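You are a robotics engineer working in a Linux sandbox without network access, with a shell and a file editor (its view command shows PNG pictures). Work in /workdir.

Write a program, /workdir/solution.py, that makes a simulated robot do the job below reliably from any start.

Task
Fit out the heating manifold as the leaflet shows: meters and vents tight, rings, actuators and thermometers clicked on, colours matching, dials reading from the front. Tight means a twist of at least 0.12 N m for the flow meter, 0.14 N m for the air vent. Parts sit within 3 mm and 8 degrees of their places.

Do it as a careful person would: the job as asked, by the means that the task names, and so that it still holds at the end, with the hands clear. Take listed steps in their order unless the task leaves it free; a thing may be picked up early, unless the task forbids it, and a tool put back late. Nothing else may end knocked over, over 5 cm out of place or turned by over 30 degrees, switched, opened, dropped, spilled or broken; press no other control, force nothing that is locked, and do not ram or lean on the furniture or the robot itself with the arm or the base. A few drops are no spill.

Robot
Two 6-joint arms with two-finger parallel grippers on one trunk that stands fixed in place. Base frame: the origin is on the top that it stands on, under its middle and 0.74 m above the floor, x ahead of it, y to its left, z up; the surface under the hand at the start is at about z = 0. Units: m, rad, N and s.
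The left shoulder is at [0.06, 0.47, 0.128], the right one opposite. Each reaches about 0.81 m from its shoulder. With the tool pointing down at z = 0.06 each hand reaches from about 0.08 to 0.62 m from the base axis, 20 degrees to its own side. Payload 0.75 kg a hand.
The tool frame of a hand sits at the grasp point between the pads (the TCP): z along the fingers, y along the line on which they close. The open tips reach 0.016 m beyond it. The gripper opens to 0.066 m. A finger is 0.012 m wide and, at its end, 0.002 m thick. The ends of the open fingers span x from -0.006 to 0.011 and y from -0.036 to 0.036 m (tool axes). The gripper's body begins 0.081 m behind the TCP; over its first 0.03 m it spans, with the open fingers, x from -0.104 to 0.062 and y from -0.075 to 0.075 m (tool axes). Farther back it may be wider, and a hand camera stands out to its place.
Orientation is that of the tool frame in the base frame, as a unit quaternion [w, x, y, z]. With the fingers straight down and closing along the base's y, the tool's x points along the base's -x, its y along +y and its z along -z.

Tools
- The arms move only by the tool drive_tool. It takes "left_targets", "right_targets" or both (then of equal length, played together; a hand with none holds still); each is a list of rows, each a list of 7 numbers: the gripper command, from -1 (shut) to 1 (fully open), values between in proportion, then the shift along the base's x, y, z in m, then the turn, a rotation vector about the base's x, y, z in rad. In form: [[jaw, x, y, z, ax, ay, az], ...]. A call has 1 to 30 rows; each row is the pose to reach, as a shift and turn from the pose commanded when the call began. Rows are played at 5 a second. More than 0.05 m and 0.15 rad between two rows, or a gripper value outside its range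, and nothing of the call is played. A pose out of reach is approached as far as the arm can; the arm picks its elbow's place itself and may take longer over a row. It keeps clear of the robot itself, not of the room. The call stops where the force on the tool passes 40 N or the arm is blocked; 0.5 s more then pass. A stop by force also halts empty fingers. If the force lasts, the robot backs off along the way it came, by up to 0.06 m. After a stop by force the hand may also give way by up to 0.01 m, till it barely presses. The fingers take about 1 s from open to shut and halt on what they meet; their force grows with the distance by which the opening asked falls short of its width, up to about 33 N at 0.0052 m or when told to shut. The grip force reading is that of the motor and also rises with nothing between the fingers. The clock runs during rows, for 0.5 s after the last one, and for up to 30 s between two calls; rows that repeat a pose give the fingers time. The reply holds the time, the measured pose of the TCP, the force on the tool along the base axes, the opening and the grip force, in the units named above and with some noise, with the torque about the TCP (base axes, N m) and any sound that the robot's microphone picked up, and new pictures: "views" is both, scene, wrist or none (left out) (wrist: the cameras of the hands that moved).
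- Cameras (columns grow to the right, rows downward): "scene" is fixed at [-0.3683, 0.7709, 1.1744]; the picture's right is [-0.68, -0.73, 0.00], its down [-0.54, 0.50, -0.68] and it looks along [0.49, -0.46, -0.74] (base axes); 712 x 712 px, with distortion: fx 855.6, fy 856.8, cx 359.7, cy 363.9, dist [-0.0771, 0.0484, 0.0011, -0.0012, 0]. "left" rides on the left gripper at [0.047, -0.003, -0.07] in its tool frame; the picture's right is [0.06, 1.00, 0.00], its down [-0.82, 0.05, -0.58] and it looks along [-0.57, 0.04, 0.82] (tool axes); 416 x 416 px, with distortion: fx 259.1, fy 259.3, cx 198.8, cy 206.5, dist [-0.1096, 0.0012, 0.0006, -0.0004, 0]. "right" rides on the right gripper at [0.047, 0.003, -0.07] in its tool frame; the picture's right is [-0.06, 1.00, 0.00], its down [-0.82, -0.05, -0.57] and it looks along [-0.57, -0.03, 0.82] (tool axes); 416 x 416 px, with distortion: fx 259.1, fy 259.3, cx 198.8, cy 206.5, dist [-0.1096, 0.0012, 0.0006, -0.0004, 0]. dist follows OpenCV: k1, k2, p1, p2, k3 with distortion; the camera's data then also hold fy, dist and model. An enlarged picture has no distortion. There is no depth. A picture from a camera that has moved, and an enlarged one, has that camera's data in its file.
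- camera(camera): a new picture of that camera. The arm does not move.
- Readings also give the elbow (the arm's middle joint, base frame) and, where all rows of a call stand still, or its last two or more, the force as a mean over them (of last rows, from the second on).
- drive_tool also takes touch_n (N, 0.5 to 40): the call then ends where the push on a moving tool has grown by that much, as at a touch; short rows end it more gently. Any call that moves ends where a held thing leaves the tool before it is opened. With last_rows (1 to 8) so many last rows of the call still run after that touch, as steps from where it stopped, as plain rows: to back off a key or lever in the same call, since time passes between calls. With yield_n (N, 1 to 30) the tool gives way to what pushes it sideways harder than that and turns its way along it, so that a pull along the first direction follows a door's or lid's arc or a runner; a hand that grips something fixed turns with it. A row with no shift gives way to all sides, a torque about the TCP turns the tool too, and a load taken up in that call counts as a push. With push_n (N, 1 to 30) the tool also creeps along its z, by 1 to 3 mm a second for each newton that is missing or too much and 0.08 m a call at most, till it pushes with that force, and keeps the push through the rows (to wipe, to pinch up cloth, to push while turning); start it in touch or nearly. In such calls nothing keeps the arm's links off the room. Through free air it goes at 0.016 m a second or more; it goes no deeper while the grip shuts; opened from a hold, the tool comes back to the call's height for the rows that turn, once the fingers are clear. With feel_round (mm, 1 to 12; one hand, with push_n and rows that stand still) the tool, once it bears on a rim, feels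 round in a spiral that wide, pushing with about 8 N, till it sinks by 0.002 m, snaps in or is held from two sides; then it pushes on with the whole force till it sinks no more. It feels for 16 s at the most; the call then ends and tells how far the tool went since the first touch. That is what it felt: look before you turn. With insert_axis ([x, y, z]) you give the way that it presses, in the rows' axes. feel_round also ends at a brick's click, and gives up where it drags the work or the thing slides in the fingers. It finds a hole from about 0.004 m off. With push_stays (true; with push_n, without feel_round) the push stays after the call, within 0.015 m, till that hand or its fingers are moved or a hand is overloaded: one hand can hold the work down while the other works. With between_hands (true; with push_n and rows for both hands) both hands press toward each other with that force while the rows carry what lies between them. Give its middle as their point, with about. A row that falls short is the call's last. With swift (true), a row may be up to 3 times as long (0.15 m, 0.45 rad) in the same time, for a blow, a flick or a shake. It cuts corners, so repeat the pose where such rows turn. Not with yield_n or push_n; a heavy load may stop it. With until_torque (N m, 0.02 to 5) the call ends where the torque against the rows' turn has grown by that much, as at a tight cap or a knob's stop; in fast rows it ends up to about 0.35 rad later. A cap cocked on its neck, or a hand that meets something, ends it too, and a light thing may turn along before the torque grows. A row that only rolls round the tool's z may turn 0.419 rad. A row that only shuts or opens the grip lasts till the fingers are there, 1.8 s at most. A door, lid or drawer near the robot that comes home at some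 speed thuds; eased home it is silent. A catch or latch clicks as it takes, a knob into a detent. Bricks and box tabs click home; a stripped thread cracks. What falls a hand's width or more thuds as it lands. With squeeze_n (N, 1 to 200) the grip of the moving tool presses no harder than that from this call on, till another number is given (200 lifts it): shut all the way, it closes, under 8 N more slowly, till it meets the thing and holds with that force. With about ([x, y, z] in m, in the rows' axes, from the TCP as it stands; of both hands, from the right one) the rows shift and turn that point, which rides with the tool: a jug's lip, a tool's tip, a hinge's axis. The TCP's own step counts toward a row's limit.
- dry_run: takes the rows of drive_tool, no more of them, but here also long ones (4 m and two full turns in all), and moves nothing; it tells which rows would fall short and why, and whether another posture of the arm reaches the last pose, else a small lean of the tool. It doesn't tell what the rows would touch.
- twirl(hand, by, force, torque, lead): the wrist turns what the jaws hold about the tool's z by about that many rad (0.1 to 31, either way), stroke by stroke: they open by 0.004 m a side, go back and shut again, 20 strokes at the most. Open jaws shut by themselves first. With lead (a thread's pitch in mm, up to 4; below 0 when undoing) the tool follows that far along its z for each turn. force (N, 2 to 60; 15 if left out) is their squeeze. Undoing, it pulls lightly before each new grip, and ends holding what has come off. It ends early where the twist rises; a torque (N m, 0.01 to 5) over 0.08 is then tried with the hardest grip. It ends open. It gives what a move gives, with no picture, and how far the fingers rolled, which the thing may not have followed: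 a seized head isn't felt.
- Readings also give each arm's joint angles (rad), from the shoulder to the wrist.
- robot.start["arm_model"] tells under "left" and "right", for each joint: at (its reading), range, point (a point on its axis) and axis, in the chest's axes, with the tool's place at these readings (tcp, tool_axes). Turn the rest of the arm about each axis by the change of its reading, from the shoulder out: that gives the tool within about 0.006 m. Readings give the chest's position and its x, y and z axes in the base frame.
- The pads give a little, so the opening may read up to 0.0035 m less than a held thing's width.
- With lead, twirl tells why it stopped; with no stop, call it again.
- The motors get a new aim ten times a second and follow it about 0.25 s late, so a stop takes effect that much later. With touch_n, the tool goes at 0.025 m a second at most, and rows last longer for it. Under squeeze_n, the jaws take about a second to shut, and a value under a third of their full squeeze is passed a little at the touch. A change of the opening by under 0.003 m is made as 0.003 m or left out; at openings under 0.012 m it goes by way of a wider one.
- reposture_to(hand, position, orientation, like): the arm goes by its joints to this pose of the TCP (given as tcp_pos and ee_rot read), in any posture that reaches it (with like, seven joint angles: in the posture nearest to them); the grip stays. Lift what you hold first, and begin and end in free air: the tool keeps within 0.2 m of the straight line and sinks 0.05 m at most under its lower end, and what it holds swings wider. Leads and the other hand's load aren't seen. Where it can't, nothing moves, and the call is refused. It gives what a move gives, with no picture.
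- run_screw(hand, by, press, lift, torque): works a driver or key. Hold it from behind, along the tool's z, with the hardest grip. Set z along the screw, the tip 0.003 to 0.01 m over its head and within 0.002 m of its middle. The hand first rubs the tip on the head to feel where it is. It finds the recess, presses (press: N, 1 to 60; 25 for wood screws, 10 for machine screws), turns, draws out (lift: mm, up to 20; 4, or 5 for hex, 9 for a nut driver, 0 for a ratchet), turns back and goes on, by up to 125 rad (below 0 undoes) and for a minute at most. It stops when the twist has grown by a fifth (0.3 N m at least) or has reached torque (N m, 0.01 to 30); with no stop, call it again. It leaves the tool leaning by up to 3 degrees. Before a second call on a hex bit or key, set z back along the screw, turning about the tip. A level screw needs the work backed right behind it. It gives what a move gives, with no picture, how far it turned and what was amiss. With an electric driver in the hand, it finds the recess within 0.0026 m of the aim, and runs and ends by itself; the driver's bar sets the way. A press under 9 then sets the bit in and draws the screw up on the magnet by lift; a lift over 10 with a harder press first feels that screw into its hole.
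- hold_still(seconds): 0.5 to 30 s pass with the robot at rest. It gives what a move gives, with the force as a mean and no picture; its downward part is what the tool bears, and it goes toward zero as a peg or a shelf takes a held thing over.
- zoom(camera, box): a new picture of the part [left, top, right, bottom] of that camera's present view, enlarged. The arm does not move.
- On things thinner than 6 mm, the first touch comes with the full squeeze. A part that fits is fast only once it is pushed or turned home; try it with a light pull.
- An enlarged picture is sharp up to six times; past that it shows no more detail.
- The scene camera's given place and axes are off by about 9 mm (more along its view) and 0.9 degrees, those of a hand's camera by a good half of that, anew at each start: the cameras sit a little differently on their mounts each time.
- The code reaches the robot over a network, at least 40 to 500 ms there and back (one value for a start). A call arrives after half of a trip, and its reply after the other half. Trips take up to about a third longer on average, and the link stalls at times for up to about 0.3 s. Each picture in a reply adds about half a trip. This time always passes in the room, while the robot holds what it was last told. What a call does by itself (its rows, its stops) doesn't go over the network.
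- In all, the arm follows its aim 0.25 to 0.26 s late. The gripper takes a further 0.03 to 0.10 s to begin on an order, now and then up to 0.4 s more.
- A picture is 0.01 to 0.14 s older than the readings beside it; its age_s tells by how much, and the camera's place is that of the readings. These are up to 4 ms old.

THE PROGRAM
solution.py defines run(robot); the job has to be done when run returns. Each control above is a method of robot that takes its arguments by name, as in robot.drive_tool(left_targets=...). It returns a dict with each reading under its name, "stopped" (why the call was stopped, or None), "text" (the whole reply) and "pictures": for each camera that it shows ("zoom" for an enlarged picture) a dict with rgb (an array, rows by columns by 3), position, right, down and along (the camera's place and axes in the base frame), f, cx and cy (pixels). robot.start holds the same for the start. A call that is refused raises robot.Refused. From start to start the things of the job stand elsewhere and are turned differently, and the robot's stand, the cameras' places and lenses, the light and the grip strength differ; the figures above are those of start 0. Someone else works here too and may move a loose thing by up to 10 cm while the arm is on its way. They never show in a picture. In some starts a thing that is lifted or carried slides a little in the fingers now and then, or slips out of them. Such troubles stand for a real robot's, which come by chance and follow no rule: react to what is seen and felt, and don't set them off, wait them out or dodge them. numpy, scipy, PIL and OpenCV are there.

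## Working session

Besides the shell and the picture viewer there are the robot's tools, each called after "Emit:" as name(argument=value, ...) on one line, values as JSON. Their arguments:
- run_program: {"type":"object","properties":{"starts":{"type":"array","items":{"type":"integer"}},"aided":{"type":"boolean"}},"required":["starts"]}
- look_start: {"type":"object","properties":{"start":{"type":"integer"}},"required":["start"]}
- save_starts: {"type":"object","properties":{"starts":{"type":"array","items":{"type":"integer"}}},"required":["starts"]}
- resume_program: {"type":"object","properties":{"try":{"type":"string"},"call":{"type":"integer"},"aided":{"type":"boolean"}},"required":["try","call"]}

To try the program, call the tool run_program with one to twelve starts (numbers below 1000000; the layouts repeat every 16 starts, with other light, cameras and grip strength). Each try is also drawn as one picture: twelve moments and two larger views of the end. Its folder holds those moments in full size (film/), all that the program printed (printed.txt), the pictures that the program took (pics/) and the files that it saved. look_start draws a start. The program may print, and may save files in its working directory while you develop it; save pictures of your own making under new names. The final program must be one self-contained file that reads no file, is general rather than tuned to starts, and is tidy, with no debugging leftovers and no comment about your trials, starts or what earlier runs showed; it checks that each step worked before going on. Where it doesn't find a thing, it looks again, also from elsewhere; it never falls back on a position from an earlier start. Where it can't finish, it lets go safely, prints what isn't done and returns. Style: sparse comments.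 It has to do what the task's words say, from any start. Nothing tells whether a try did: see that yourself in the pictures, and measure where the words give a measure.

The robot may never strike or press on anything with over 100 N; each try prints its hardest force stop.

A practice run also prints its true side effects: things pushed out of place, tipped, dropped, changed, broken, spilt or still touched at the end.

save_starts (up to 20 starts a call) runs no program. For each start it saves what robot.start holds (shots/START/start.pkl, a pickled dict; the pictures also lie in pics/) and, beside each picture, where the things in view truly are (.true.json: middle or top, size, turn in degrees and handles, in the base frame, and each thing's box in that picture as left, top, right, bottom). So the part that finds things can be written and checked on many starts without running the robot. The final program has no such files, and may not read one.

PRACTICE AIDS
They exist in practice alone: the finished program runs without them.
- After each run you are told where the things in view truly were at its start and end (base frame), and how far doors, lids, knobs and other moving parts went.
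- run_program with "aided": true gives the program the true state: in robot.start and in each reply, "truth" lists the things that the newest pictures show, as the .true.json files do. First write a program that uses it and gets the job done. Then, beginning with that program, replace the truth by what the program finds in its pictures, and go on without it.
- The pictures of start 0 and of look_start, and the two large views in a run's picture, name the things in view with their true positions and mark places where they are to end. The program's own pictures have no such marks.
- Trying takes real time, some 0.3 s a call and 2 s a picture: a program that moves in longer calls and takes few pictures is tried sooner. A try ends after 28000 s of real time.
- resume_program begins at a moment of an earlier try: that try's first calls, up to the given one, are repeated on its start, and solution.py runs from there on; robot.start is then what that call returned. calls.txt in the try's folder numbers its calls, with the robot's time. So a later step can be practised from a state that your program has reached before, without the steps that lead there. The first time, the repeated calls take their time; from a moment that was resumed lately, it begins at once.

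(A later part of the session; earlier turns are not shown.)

Emit:
run_program(starts=[1297,1312,1313,1314,1316,1319,1320,1322,1323,1324,1325,1326])

```text
start 1297: the program ran to its end; ended at 1460 s after 1134 calls; force stops 0; side effects: none; picture: runs/048_start1297/film.png
truly, at the start (base frame, m): lock collar middle [0.201, 0.228, 0.006], turned -72.0 degrees; lock collar middle [0.142, -0.04, 0.006], turned 150.0 degrees; lock collar middle [0.181, 0.465, 0.006], turned 98.0 degrees; lock collar middle [0.159, 0.371, 0.006], turned 152.0 degrees; flow meter middle [0.403, 0.392, 0.05], turned -91.0 degrees; valve adapter ring middle [0.166, -0.173, 0.006], turned -106.0 degrees; yellow actuator middle [0.127, -0.296, 0.026], turned -128.0 degrees; flow meter middle [0.402, 0.339, 0.05], turned -91.0 degrees; valve adapter ring middle [0.222, -0.308, 0.006], turned -74.0 degrees; green actuator middle [0.38, -0.289, 0.021], turned -179.0 degrees; flow meter middle [0.401, 0.286, 0.05], turned -91.0 degrees; valve adapter ring middle [0.31, -0.27, 0.006], turned -71.0 degrees; orange actuator middle [0.226, -0.427, 0.026], turned -98.0 degrees; flow meter middle [0.4, 0.233, 0.05], turned -91.0 degrees; valve adapter ring middle [0.309, -0.329, 0.006], turned -75.0 degrees; purple actuator middle [0.334, -0.406, 0.026], turned -87.0 degrees
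truly, at the end (base frame, m): lock collar middle [0.356, -0.008, 0.09], turned -101.0 degrees; lock collar middle [0.355, -0.118, 0.09], turned 165.0 degrees; lock collar middle [0.355, 0.048, 0.09], turned -6.0 degrees; lock collar middle [0.355, -0.062, 0.09], turned -59.0 degrees; flow meter middle [0.355, 0.048, 0.092], turned 171.0 degrees; yellow actuator middle [0.27, 0.047, 0.092], turned 142.0 degrees; flow meter middle [0.355, -0.008, 0.092], turned -120.0 degrees; green actuator middle [0.27, -0.008, 0.092], turned 60.0 degrees; flow meter middle [0.355, -0.062, 0.092], turned 77.0 degrees; orange actuator middle [0.27, -0.062, 0.092], turned -54.0 degrees; flow meter middle [0.355, -0.118, 0.092], turned -106.0 degrees; purple actuator middle [0.27, -0.118, 0.092], turned -42.0 degrees; air vent middle [0.27, -0.173, 0.089], turned -175.0 degrees; red thermometer middle [0.355, 0.105, 0.078], turned -89.0 degrees; air vent middle [0.355, -0.173, 0.089], turned -113.0 degrees; blue thermometer middle [0.27, 0.105, 0.078], turned -91.0 degrees
calls 1134 pics 207 sim 1460s real 1533s cpu 130s mishaps 0

start 1312: the program ran to its end; ended at 1576 s after 1070 calls; force stops 0; side effects: none; picture: runs/048_start1312/film.png
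truly, at the start (base frame, m): lock collar middle [0.21, 0.491, 0.006], turned 7.0 degrees; lock collar middle [0.506, 0.5, 0.006], turned 38.0 degrees; lock collar middle [0.073, 0.188, 0.006], turned 140.0 degrees; lock collar middle [0.163, 0.338, 0.006], turned -123.0 degrees; flow meter middle [0.337, 0.561, 0.05], turned -77.0 degrees; valve adapter ring middle [0.129, -0.108, 0.006], turned -89.0 degrees; yellow actuator middle [0.168, -0.322, 0.021], turned -29.0 degrees; flow meter middle [0.349, 0.509, 0.05], turned -77.0 degrees; valve adapter ring middle [0.177, -0.246, 0.006], turned -111.0 degrees; green actuator middle [0.405, -0.174, 0.026], turned -85.0 degrees; flow meter middle [0.36, 0.457, 0.05], turned -77.0 degrees; valve adapter ring middle [0.328, -0.179, 0.006], turned -124.0 degrees; orange actuator middle [0.446, -0.318, 0.026], turned -118.0 degrees; flow meter middle [0.372, 0.406, 0.05], turned -77.0 degrees; valve adapter ring middle [0.25, -0.255, 0.006], turned -63.0 degrees; purple actuator middle [0.47, -0.181, 0.026], turned -75.0 degrees
truly, at the end (base frame, m): lock collar middle [0.355, 0.093, 0.09], turned -114.0 degrees; lock collar middle [0.355, 0.148, 0.09], turned -51.0 degrees; lock collar middle [0.355, -0.017, 0.09], turned -86.0 degrees; lock collar middle [0.356, 0.037, 0.09], turned 151.0 degrees; flow meter middle [0.355, 0.148, 0.092], turned 177.0 degrees; yellow actuator middle [0.27, 0.147, 0.092], turned -31.0 degrees; flow meter middle [0.355, 0.093, 0.092], turned -151.0 degrees; green actuator middle [0.27, 0.092, 0.092], turned -69.0 degrees; flow meter middle [0.355, 0.037, 0.092], turned -163.0 degrees; orange actuator middle [0.27, 0.037, 0.092], turned -74.0 degrees; flow meter middle [0.355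, -0.017, 0.092], turned 28.0 degrees; purple actuator middle [0.27, -0.017, 0.092], turned -45.0 degrees; air vent middle [0.27, -0.073, 0.089], turned -21.0 degrees; red thermometer middle [0.355, 0.205, 0.078], turned -90.0 degrees; air vent middle [0.355, -0.073, 0.089], turned 29.0 degrees; blue thermometer middle [0.27, 0.205, 0.078], turned -91.0 degrees
calls 1070 pics 210 sim 1576s real 1555s cpu 111s mishaps 0

start 1313: the program ran to its end; ended at 1507 s after 1183 calls; force stops 0; side effects: none; picture: runs/048_start1313/film.png
truly, at the start (base frame, m): lock collar middle [0.201, 0.228, 0.006], turned -72.0 degrees; lock collar middle [0.142, -0.04, 0.006], turned 150.0 degrees; lock collar middle [0.181, 0.465, 0.006], turned 98.0 degrees; lock collar middle [0.159, 0.371, 0.006], turned 152.0 degrees; flow meter middle [0.403, 0.392, 0.05], turned -91.0 degrees; valve adapter ring middle [0.166, -0.173, 0.006], turned -106.0 degrees; yellow actuator middle [0.127, -0.296, 0.026], turned -128.0 degrees; flow meter middle [0.402, 0.339, 0.05], turned -91.0 degrees; valve adapter ring middle [0.222, -0.308, 0.006], turned -74.0 degrees; green actuator middle [0.38, -0.289, 0.021], turned -179.0 degrees; flow meter middle [0.401, 0.286, 0.05], turned -91.0 degrees; valve adapter ring middle [0.31, -0.27, 0.006], turned -71.0 degrees; orange actuator middle [0.226, -0.427, 0.026], turned -98.0 degrees; flow meter middle [0.4, 0.233, 0.05], turned -91.0 degrees; valve adapter ring middle [0.309, -0.329, 0.006], turned -75.0 degrees; purple actuator middle [0.334, -0.406, 0.026], turned -87.0 degrees
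truly, at the end (base frame, m): lock collar middle [0.355, -0.008, 0.09], turned -102.0 degrees; lock collar middle [0.355, -0.118, 0.09], turned 151.0 degrees; lock collar middle [0.355, 0.047, 0.09], turned 41.0 degrees; lock collar middle [0.355, -0.063, 0.09], turned 122.0 degrees; flow meter middle [0.355, 0.047, 0.092], turned -166.0 degrees; yellow actuator middle [0.27, 0.047, 0.092], turned 142.0 degrees; flow meter middle [0.355, -0.008, 0.092], turned -136.0 degrees; green actuator middle [0.27, -0.008, 0.092], turned -15.0 degrees; flow meter middle [0.355, -0.063, 0.092], turned 89.0 degrees; orange actuator middle [0.27, -0.063, 0.092], turned -53.0 degrees; flow meter middle [0.355, -0.118, 0.092], turned -122.0 degrees; purple actuator middle [0.27, -0.118, 0.092], turned -42.0 degrees; air vent middle [0.27, -0.173, 0.089], turned 158.0 degrees; red thermometer middle [0.355, 0.105, 0.078], turned -89.0 degrees; air vent middle [0.355, -0.173, 0.089], turned -147.0 degrees; blue thermometer middle [0.27, 0.105, 0.078], turned -90.0 degrees
calls 1183 pics 230 sim 1507s real 1586s cpu 136s mishaps 1

start 1314: the program ran to its end; ended at 1675 s after 1208 calls; force stops 0; side effects: none; picture: runs/048_start1314/film.png
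truly, at the start (base frame, m): lock collar middle [0.263, 0.373, 0.006], turned 156.0 degrees; lock collar middle [0.259, 0.269, 0.006], turned -166.0 degrees; lock collar middle [0.197, 0.245, 0.006], turned -73.0 degrees; lock collar middle [0.189, 0.533, 0.006], turned 108.0 degrees; flow meter middle [0.414, 0.468, 0.05], turned -91.0 degrees; valve adapter ring middle [0.178, -0.217, 0.006], turned -99.0 degrees; flow meter middle [0.414, 0.415, 0.05], turned -91.0 degrees; valve adapter ring middle [0.276, -0.345, 0.006], turned -88.0 degrees; green actuator middle [0.376, -0.218, 0.021], turned 11.0 degrees; flow meter middle [0.413, 0.362, 0.05], turned -91.0 degrees; valve adapter ring middle [0.269, -0.21, 0.006], turned -80.0 degrees; orange actuator middle [0.372, -0.404, 0.021], turned 59.0 degrees; flow meter middle [0.412, 0.309, 0.05], turned -91.0 degrees; valve adapter ring middle [0.305, -0.275, 0.006], turned -110.0 degrees; purple actuator middle [0.393, -0.29, 0.026], turned -105.0 degrees; air vent middle [0.354, 0.468, 0.047], turned -91.0 degrees
truly, at the end (base frame, m): lock collar middle [0.355, 0.043, 0.09], turned 65.0 degrees; lock collar middle [0.356, -0.013, 0.09], turned 149.0 degrees; lock collar middle [0.355, -0.067, 0.09], turned -102.0 degrees; lock collar middle [0.354, 0.098, 0.09], turned -12.0 degrees; flow meter middle [0.355, 0.098, 0.092], turned 167.0 degrees; yellow actuator middle [0.27, 0.097, 0.092], turned -139.0 degrees; flow meter middle [0.355, 0.043, 0.092], turned -151.0 degrees; green actuator middle [0.27, 0.043, 0.092], turned -32.0 degrees; flow meter middle [0.355, -0.013, 0.092], turned 106.0 degrees; orange actuator middle [0.27, -0.012, 0.092], turned 46.0 degrees; flow meter middle [0.355,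 -0.067, 0.092], turned 44.0 degrees; purple actuator middle [0.27, -0.067, 0.092], turned -75.0 degrees; air vent middle [0.27, -0.123, 0.089], turned -177.0 degrees; red thermometer middle [0.355, 0.155, 0.078], turned -90.0 degrees; air vent middle [0.355, -0.123, 0.089], turned 170.0 degrees; blue thermometer middle [0.27, 0.155, 0.078], turned -89.0 degrees
calls 1208 pics 220 sim 1675s real 1651s cpu 134s mishaps 0

start 1316: the program ran to its end; ended at 1524 s after 1188 calls; force stops 0; side effects: none; picture: runs/048_start1316/film.png
truly, at the start (base frame, m): lock collar middle [0.524, 0.462, 0.006], turned 42.0 degrees; lock collar middle [0.173, 0.29, 0.006], turned 76.0 degrees; lock collar middle [0.191, 0.146, 0.006], turned 160.0 degrees; lock collar middle [0.061, 0.308, 0.006], turned -129.0 degrees; flow meter middle [0.357, 0.435, 0.05], turned -108.0 degrees; valve adapter ring middle [0.167, -0.209, 0.006], turned -96.0 degrees; flow meter middle [0.341, 0.384, 0.05], turned -108.0 degrees; valve adapter ring middle [0.189, -0.314, 0.006], turned -115.0 degrees; green actuator middle [0.377, -0.279, 0.026], turned -78.0 degrees; flow meter middle [0.325, 0.334, 0.05], turned -108.0 degrees; valve adapter ring middle [0.314, -0.287, 0.006], turned -86.0 degrees; orange actuator middle [0.37, -0.438, 0.026], turned -108.0 degrees; flow meter middle [0.308, 0.284, 0.05], turned -108.0 degrees; valve adapter ring middle [0.317, -0.361, 0.006], turned -72.0 degrees; purple actuator middle [0.46, -0.374, 0.026], turned -75.0 degrees; air vent middle [0.3, 0.453, 0.047], turned -108.0 degrees
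truly, at the end (base frame, m): lock collar middle [0.355, 0.047, 0.09], turned -47.0 degrees; lock collar middle [0.356, -0.062, 0.09], turned -105.0 degrees; lock collar middle [0.354, -0.117, 0.09], turned 28.0 degrees; lock collar middle [0.355, -0.007, 0.09], turned 141.0 degrees; flow meter middle [0.355, 0.047, 0.092], turned 162.0 degrees; yellow actuator middle [0.27, 0.047, 0.092], turned -157.0 degrees; flow meter middle [0.355, -0.007, 0.092], turned 80.0 degrees; green actuator middle [0.27, -0.008, 0.092], turned -49.0 degrees; flow meter middle [0.355, -0.062, 0.092], turned 79.0 degrees; orange actuator middle [0.27, -0.063, 0.092], turned -64.0 degrees; flow meter middle [0.355, -0.117, 0.092], turned -121.0 degrees; purple actuator middle [0.27, -0.117, 0.092], turned -31.0 degrees; air vent middle [0.27, -0.173, 0.089], turned 168.0 degrees; red thermometer middle [0.355, 0.105, 0.078], turned -90.0 degrees; air vent middle [0.355, -0.173, 0.089], turned -175.0 degrees; blue thermometer middle [0.27, 0.105, 0.078], turned -90.0 degrees
calls 1188 pics 205 sim 1524s real 1537s cpu 128s mishaps 0

start 1319: the program ran to its end; ended at 1625 s after 1196 calls; force stops 0; side effects: none; picture: runs/048_start1319/film.png
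truly, at the start (base frame, m): lock collar middle [0.141, 0.104, 0.006], turned 6.0 degrees; lock collar middle [0.557, 0.39, 0.006], turned 94.0 degrees; lock collar middle [0.52, 0.313, 0.006], turned 45.0 degrees; lock collar middle [0.182, -0.088, 0.006], turned 168.0 degrees; flow meter middle [0.399, 0.386, 0.05], turned -101.0 degrees; valve adapter ring middle [0.204, -0.288, 0.006], turned -122.0 degrees; yellow actuator middle [0.223, -0.454, 0.026], turned -86.0 degrees; valve adapter ring middle [0.099, -0.321, 0.006], turned -64.0 degrees; green actuator middle [0.402, -0.285, 0.026], turned -79.0 degrees; flow meter middle [0.379, 0.282, 0.05], turned -101.0 degrees; valve adapter ring middle [0.278, -0.268, 0.006], turned -76.0 degrees; orange actuator middle [0.307, -0.411, 0.026], turned -79.0 degrees; flow meter middle [0.369, 0.23, 0.05], turned -101.0 degrees; valve adapter ring middle [0.29, -0.348, 0.006], turned -89.0 degrees; purple actuator middle [0.473, -0.323, 0.026], turned -80.0 degrees; air vent middle [0.341, 0.398, 0.047], turned -101.0 degrees
truly, at the end (base frame, m): lock collar middle [0.354, -0.063, 0.09], turned 21.0 degrees; lock collar middle [0.355, 0.048, 0.09], turned 5.0 degrees; lock collar middle [0.355, -0.007, 0.09], turned -143.0 degrees; lock collar middle [0.355, -0.118, 0.09], turned -163.0 degrees; flow meter middle [0.355, 0.048, 0.092], turned 170.0 degrees; yellow actuator middle [0.27, 0.048, 0.092], turned -116.0 degrees; flow meter middle [0.355, -0.007, 0.092], turned -97.0 degrees; green actuator middle [0.27, -0.007, 0.092], turned -49.0 degrees; flow meter middle [0.355, -0.062, 0.092], turned 95.0 degrees; orange actuator middle [0.27, -0.062, 0.092], turned -35.0 degrees; flow meter middle [0.355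, -0.117, 0.092], turned -98.0 degrees; purple actuator middle [0.27, -0.117, 0.092], turned -35.0 degrees; air vent middle [0.27, -0.173, 0.089], turned 174.0 degrees; red thermometer middle [0.355, 0.105, 0.078], turned -90.0 degrees; air vent middle [0.355, -0.173, 0.089], turned -154.0 degrees; blue thermometer middle [0.27, 0.105, 0.078], turned -90.0 degrees
calls 1196 pics 250 sim 1625s real 1566s cpu 131s mishaps 1

start 1320: the program ran to its end; ended at 1771 s after 1207 calls; force stops 1, the hardest at 40 N; side effects: none; picture: runs/048_start1320/film.png
truly, at the start (base frame, m): lock collar middle [0.339, 0.302, 0.006], turned 61.0 degrees; lock collar middle [0.181, 0.197, 0.006], turned 52.0 degrees; lock collar middle [0.439, 0.423, 0.006], turned 6.0 degrees; lock collar middle [0.129, 0.012, 0.006], turned -141.0 degrees; flow meter middle [0.364, 0.548, 0.05], turned -99.0 degrees; valve adapter ring middle [0.189, -0.168, 0.006], turned 174.0 degrees; yellow actuator middle [0.139, -0.326, 0.026], turned -108.0 degrees; flow meter middle [0.356, 0.495, 0.05], turned -99.0 degrees; valve adapter ring middle [0.128, -0.131, 0.006], turned -60.0 degrees; green actuator middle [0.367, -0.16, 0.026], turned -99.0 degrees; flow meter middle [0.347, 0.443, 0.05], turned -99.0 degrees; valve adapter ring middle [0.292, -0.157, 0.006], turned -105.0 degrees; orange actuator middle [0.307, -0.318, 0.026], turned -101.0 degrees; flow meter middle [0.339, 0.39, 0.05], turned -99.0 degrees; valve adapter ring middle [0.24, -0.258, 0.006], turned -106.0 degrees; purple actuator middle [0.383, -0.275, 0.021], turned 177.0 degrees
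truly, at the end (base frame, m): lock collar middle [0.355, 0.093, 0.09], turned 46.0 degrees; lock collar middle [0.354, 0.038, 0.09], turned 22.0 degrees; lock collar middle [0.354, 0.147, 0.09], turned 171.0 degrees; lock collar middle [0.355, -0.018, 0.09], turned -35.0 degrees; flow meter middle [0.355, 0.147, 0.092], turned 143.0 degrees; yellow actuator middle [0.27, 0.148, 0.092], turned -64.0 degrees; flow meter middle [0.355, 0.093, 0.092], turned -161.0 degrees; green actuator middle [0.27, 0.093, 0.092], turned -98.0 degrees; flow meter middle [0.355, 0.038, 0.092], turned 66.0 degrees; orange actuator middle [0.27, 0.038, 0.092], turned -70.0 degrees; flow meter middle [0.355, -0.018, 0.092], turned 7.0 degrees; purple actuator middle [0.27, -0.018, 0.092], turned 136.0 degrees; air vent middle [0.27, -0.073, 0.089], turned -53.0 degrees; red thermometer middle [0.355, 0.205, 0.078], turned -90.0 degrees; air vent middle [0.355, -0.073, 0.089], turned 157.0 degrees; blue thermometer middle [0.27, 0.205, 0.078], turned -90.0 degrees
calls 1207 pics 251 sim 1771s real 1693s cpu 140s mishaps 1

start 1322: the program ran to its end; ended at 1491 s after 1155 calls; force stops 0; side effects: none; picture: runs/048_start1322/film.png
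truly, at the start (base frame, m): lock collar middle [0.132, 0.29, 0.006], turned 100.0 degrees; lock collar middle [0.151, 0.08, 0.006], turned 166.0 degrees; lock collar middle [0.239, 0.393, 0.006], turned 17.0 degrees; lock collar middle [0.428, 0.161, 0.006], turned -99.0 degrees; flow meter middle [0.417, 0.499, 0.05], turned -87.0 degrees; valve adapter ring middle [0.143, -0.109, 0.006], turned -58.0 degrees; yellow actuator middle [0.262, -0.39, 0.026], turned -94.0 degrees; flow meter middle [0.42, 0.446, 0.05], turned -87.0 degrees; valve adapter ring middle [0.168, -0.301, 0.006], turned -51.0 degrees; green actuator middle [0.447, -0.21, 0.026], turned -61.0 degrees; flow meter middle [0.423, 0.393, 0.05], turned -87.0 degrees; valve adapter ring middle [0.307, -0.205, 0.006], turned -89.0 degrees; orange actuator middle [0.419, -0.402, 0.026], turned -86.0 degrees; flow meter middle [0.425, 0.34, 0.05], turned -87.0 degrees; valve adapter ring middle [0.298, -0.281, 0.006], turned 94.0 degrees; purple actuator middle [0.426, -0.318, 0.026], turned -89.0 degrees
truly, at the end (base frame, m): lock collar middle [0.355, 0.043, 0.09], turned 54.0 degrees; lock collar middle [0.354, -0.068, 0.09], turned -179.0 degrees; lock collar middle [0.355, 0.097, 0.09], turned -58.0 degrees; lock collar middle [0.356, -0.013, 0.09], turned 80.0 degrees; flow meter middle [0.355, 0.097, 0.092], turned 168.0 degrees; yellow actuator middle [0.27, 0.098, 0.092], turned -48.0 degrees; flow meter middle [0.355, 0.043, 0.092], turned -161.0 degrees; green actuator middle [0.27, 0.043, 0.092], turned -32.0 degrees; flow meter middle [0.355, -0.013, 0.092], turned -147.0 degrees; orange actuator middle [0.27, -0.013, 0.092], turned -41.0 degrees; flow meter middle [0.355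, -0.068, 0.092], turned 49.0 degrees; purple actuator middle [0.27, -0.068, 0.092], turned -59.0 degrees; air vent middle [0.27, -0.123, 0.089], turned -166.0 degrees; red thermometer middle [0.355, 0.155, 0.078], turned -90.0 degrees; air vent middle [0.355, -0.123, 0.089], turned -100.0 degrees; blue thermometer middle [0.27, 0.155, 0.078], turned -90.0 degrees
calls 1155 pics 220 sim 1491s real 1491s cpu 119s mishaps 0

start 1323: the program ran to its end; ended at 1721 s after 1130 calls; force stops 0; side effects: none; picture: runs/048_start1323/film.png
truly, at the start (base frame, m): lock collar middle [0.162, 0.255, 0.006], turned 46.0 degrees; lock collar middle [0.604, 0.357, 0.006], turned 56.0 degrees; lock collar middle [0.468, 0.549, 0.006], turned -64.0 degrees; lock collar middle [0.16, -0.06, 0.006], turned 22.0 degrees; flow meter middle [0.376, 0.463, 0.05], turned -100.0 degrees; valve adapter ring middle [0.201, -0.214, 0.006], turned -104.0 degrees; yellow actuator middle [0.137, -0.253, 0.026], turned -80.0 degrees; flow meter middle [0.367, 0.411, 0.05], turned -100.0 degrees; valve adapter ring middle [0.241, -0.305, 0.006], turned -98.0 degrees; green actuator middle [0.425, -0.222, 0.021], turned 137.0 degrees; flow meter middle [0.358, 0.359, 0.05], turned -100.0 degrees; valve adapter ring middle [0.305, -0.208, 0.006], turned -75.0 degrees; orange actuator middle [0.269, -0.396, 0.026], turned -95.0 degrees; flow meter middle [0.349, 0.306, 0.05], turned -100.0 degrees; valve adapter ring middle [0.34, -0.286, 0.006], turned -90.0 degrees; purple actuator middle [0.4, -0.344, 0.026], turned -86.0 degrees
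truly, at the end (base frame, m): lock collar middle [0.355, -0.012, 0.09], turned 16.0 degrees; lock collar middle [0.355, 0.043, 0.09], turned -140.0 degrees; lock collar middle [0.355, 0.098, 0.09], turned -169.0 degrees; lock collar middle [0.354, -0.067, 0.09], turned 20.0 degrees; flow meter middle [0.355, 0.098, 0.092], turned 170.0 degrees; yellow actuator middle [0.27, 0.097, 0.092], turned -95.0 degrees; flow meter middle [0.355, 0.043, 0.092], turned -156.0 degrees; green actuator middle [0.27, 0.043, 0.092], turned -105.0 degrees; flow meter middle [0.355, -0.012, 0.092], turned 101.0 degrees; orange actuator middle [0.27, -0.013, 0.092], turned -65.0 degrees; flow meter middle [0.355, -0.067, 0.092], turned 50.0 degrees; purple actuator middle [0.27, -0.068, 0.092], turned -57.0 degrees; air vent middle [0.27, -0.123, 0.089], turned 172.0 degrees; red thermometer middle [0.355, 0.155, 0.078], turned -90.0 degrees; air vent middle [0.355, -0.123, 0.089], turned 169.0 degrees; blue thermometer middle [0.27, 0.155, 0.079], turned -90.0 degrees
calls 1130 pics 209 sim 1720s real 1661s cpu 119s mishaps 0

start 1324: the program ran to its end; ended at 1681 s after 1354 calls; force stops 0; side effects: none; picture: runs/048_start1324/film.png
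truly, at the start (base frame, m): lock collar middle [0.429, 0.314, 0.006], turned 157.0 degrees; lock collar middle [0.436, 0.501, 0.006], turned 114.0 degrees; lock collar middle [0.187, 0.393, 0.006], turned -11.0 degrees; lock collar middle [0.166, 0.275, 0.006], turned 2.0 degrees; flow meter middle [0.32, 0.404, 0.05], turned -83.0 degrees; valve adapter ring middle [0.247, -0.252, 0.006], turned -82.0 degrees; yellow actuator middle [0.23, -0.455, 0.026], turned -115.0 degrees; flow meter middle [0.326, 0.352, 0.05], turned -83.0 degrees; valve adapter ring middle [0.181, -0.357, 0.006], turned 108.0 degrees; green actuator middle [0.404, -0.25, 0.026], turned -76.0 degrees; flow meter middle [0.333, 0.299, 0.05], turned -83.0 degrees; valve adapter ring middle [0.36, -0.319, 0.006], turned -117.0 degrees; orange actuator middle [0.447, -0.329, 0.021], turned -60.0 degrees; flow meter middle [0.339, 0.247, 0.05], turned -83.0 degrees; valve adapter ring middle [0.26, -0.312, 0.006], turned -98.0 degrees; purple actuator middle [0.307, -0.404, 0.026], turned -105.0 degrees
truly, at the end (base frame, m): lock collar middle [0.355, -0.063, 0.09], turned -51.0 degrees; lock collar middle [0.355, 0.048, 0.09], turned 8.0 degrees; lock collar middle [0.354, -0.007, 0.09], turned -162.0 degrees; lock collar middle [0.355, -0.118, 0.09], turned -15.0 degrees; flow meter middle [0.355, 0.048, 0.092], turned 175.0 degrees; yellow actuator middle [0.27, 0.048, 0.092], turned -162.0 degrees; flow meter middle [0.355, -0.007, 0.092], turned -128.0 degrees; green actuator middle [0.27, -0.007, 0.092], turned -91.0 degrees; flow meter middle [0.355, -0.062, 0.092], turned 105.0 degrees; orange actuator middle [0.27, -0.062, 0.092], turned 34.0 degrees; flow meter middle [0.355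, -0.117, 0.092], turned -100.0 degrees; purple actuator middle [0.27, -0.117, 0.092], turned -63.0 degrees; air vent middle [0.27, -0.173, 0.089], turned -168.0 degrees; red thermometer middle [0.355, 0.105, 0.078], turned -90.0 degrees; air vent middle [0.355, -0.173, 0.089], turned -109.0 degrees; blue thermometer middle [0.27, 0.105, 0.078], turned -90.0 degrees
calls 1354 pics 263 sim 1681s real 1683s cpu 140s mishaps 0

start 1325: the program ran to its end; ended at 1555 s after 1167 calls; force stops 0; side effects: none; picture: runs/048_start1325/film.png
truly, at the start (base frame, m): lock collar middle [0.44, 0.226, 0.006], turned 83.0 degrees; lock collar middle [0.468, 0.572, 0.006], turned 81.0 degrees; lock collar middle [0.388, 0.631, 0.006], turned -78.0 degrees; lock collar middle [0.431, 0.483, 0.006], turned -88.0 degrees; flow meter middle [0.34, 0.523, 0.05], turned -94.0 degrees; valve adapter ring middle [0.197, -0.185, 0.006], turned -94.0 degrees; yellow actuator middle [0.179, -0.318, 0.026], turned -89.0 degrees; flow meter middle [0.337, 0.47, 0.05], turned -94.0 degrees; valve adapter ring middle [0.223, -0.258, 0.006], turned -96.0 degrees; green actuator middle [0.431, -0.171, 0.026], turned -117.0 degrees; flow meter middle [0.333, 0.417, 0.05], turned -94.0 degrees; valve adapter ring middle [0.288, -0.188, 0.006], turned -109.0 degrees; orange actuator middle [0.271, -0.36, 0.026], turned -115.0 degrees; flow meter middle [0.33, 0.364, 0.05], turned -94.0 degrees; valve adapter ring middle [0.313, -0.26, 0.006], turned -109.0 degrees; purple actuator middle [0.464, -0.245, 0.026], turned -54.0 degrees
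truly, at the end (base frame, m): lock collar middle [0.355, -0.017, 0.09], turned 84.0 degrees; lock collar middle [0.355, 0.093, 0.09], turned -53.0 degrees; lock collar middle [0.355, 0.148, 0.09], turned 162.0 degrees; lock collar middle [0.355, 0.038, 0.09], turned 136.0 degrees; flow meter middle [0.355, 0.148, 0.092], turned 165.0 degrees; yellow actuator middle [0.27, 0.148, 0.092], turned -44.0 degrees; flow meter middle [0.355, 0.093, 0.092], turned 101.0 degrees; green actuator middle [0.27, 0.092, 0.092], turned -102.0 degrees; flow meter middle [0.355, 0.038, 0.092], turned -170.0 degrees; orange actuator middle [0.27, 0.037, 0.092], turned -86.0 degrees; flow meter middle [0.355, -0.017, 0.092], turned -3.0 degrees; purple actuator middle [0.27, -0.018, 0.092], turned -24.0 degrees; air vent middle [0.27, -0.073, 0.089], turned -139.0 degrees; red thermometer middle [0.355, 0.205, 0.078], turned -90.0 degrees; air vent middle [0.355, -0.073, 0.089], turned 172.0 degrees; blue thermometer middle [0.27, 0.205, 0.078], turned -90.0 degrees
calls 1167 pics 229 sim 1555s real 1571s cpu 143s mishaps 0

start 1326: the program ran to its end; ended at 1878 s after 1313 calls; force stops 0; side effects: none; picture: runs/048_start1326/film.png
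truly, at the start (base frame, m): lock collar middle [0.25, 0.434, 0.006], turned 3.0 degrees; lock collar middle [0.136, 0.193, 0.006], turned -180.0 degrees; lock collar middle [0.463, 0.15, 0.006], turned 161.0 degrees; lock collar middle [0.103, 0.343, 0.006], turned -121.0 degrees; flow meter middle [0.489, 0.399, 0.05], turned -95.0 degrees; valve adapter ring middle [0.14, -0.255, 0.006], turned -117.0 degrees; yellow actuator middle [0.161, -0.344, 0.021], turned 145.0 degrees; flow meter middle [0.484, 0.347, 0.05], turned -95.0 degrees; valve adapter ring middle [0.238, -0.328, 0.006], turned -124.0 degrees; green actuator middle [0.382, -0.264, 0.026], turned -76.0 degrees; flow meter middle [0.48, 0.294, 0.05], turned -95.0 degrees; valve adapter ring middle [0.316, -0.288, 0.006], turned -80.0 degrees; orange actuator middle [0.354, -0.466, 0.021], turned -175.0 degrees; flow meter middle [0.475, 0.241, 0.05], turned -95.0 degrees; valve adapter ring middle [0.241, -0.256, 0.006], turned -74.0 degrees; purple actuator middle [0.422, -0.376, 0.026], turned -112.0 degrees
truly, at the end (base frame, m): lock collar middle [0.355, 0.048, 0.09], turned -86.0 degrees; lock collar middle [0.354, -0.118, 0.09], turned -14.0 degrees; lock collar middle [0.355, -0.007, 0.09], turned -78.0 degrees; lock collar middle [0.355, -0.063, 0.09], turned 59.0 degrees; flow meter middle [0.355, 0.048, 0.092], turned 159.0 degrees; yellow actuator middle [0.27, 0.047, 0.092], turned -133.0 degrees; flow meter middle [0.355, -0.007, 0.092], turned -155.0 degrees; green actuator middle [0.27, -0.008, 0.092], turned -60.0 degrees; flow meter middle [0.355, -0.063, 0.092], turned 87.0 degrees; orange actuator middle [0.27, -0.063, 0.092], turned 15.0 degrees; flow meter middle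 [0.355, -0.118, 0.092], turned -111.0 degrees; purple actuator middle [0.27, -0.118, 0.092], turned -21.0 degrees; air vent middle [0.27, -0.173, 0.089], turned 167.0 degrees; red thermometer middle [0.355, 0.105, 0.078], turned -90.0 degrees; air vent middle [0.355, -0.173, 0.089], turned -139.0 degrees; blue thermometer middle [0.27, 0.105, 0.078], turned -90.0 degrees
calls 1313 pics 256 sim 1878s real 1800s cpu 148s mishaps 0
```

```bash
cd /workdir; ls; wc -l src/*; ls runs | tail -30; grep -E "PRINT|STOPPED|REFUSED|NOT DONE|HEARD thud" runs/048_*/log.txt | cut -c1-220 | head -80
```

```text
build.py
dev
exp
old
pics
runs
shots
solution.py
src
start0
v
   258 src/a_geom.py
   228 src/b_fit.py
   145 src/c_models.py
   396 src/d_arm.py
   354 src/e_world.py
   302 src/f_plan.py
   496 src/g_job.py
  2179 total
041_start2010
041_start2014
043_start2003
044_start2003
045_start2003
046_start2003
047_start1297
047_start1299
047_start1301
047_start1302
047_start1305
047_start1307
047_start1308
047_start1309
047_start1311
047_start1315
047_start2003
047_start2005
048_start1297
048_start1312
048_start1313
048_start1314
048_start1316
048_start1319
048_start1320
048_start1322
048_start1323
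048_start1324
048_start1325
048_start1326
runs/048_start1313/log.txt:[914 1115s] PRINT Trying again after: the lock collar is not where it was seen
runs/048_start1319/log.txt:[918 1217s] PRINT Trying again after: the lock collar is not where it was seen
runs/048_start1320/log.txt:[1091 1584s] STOPPED: stopped in row 4 (right hand): the force on the tool passed its limit at 40 N (the readings are from after the stop); the commanded pose is now the measured one
runs/048_start1320/log.txt:[1119 1630s] PRINT Trying again after: the right hand fell short in row 21
```

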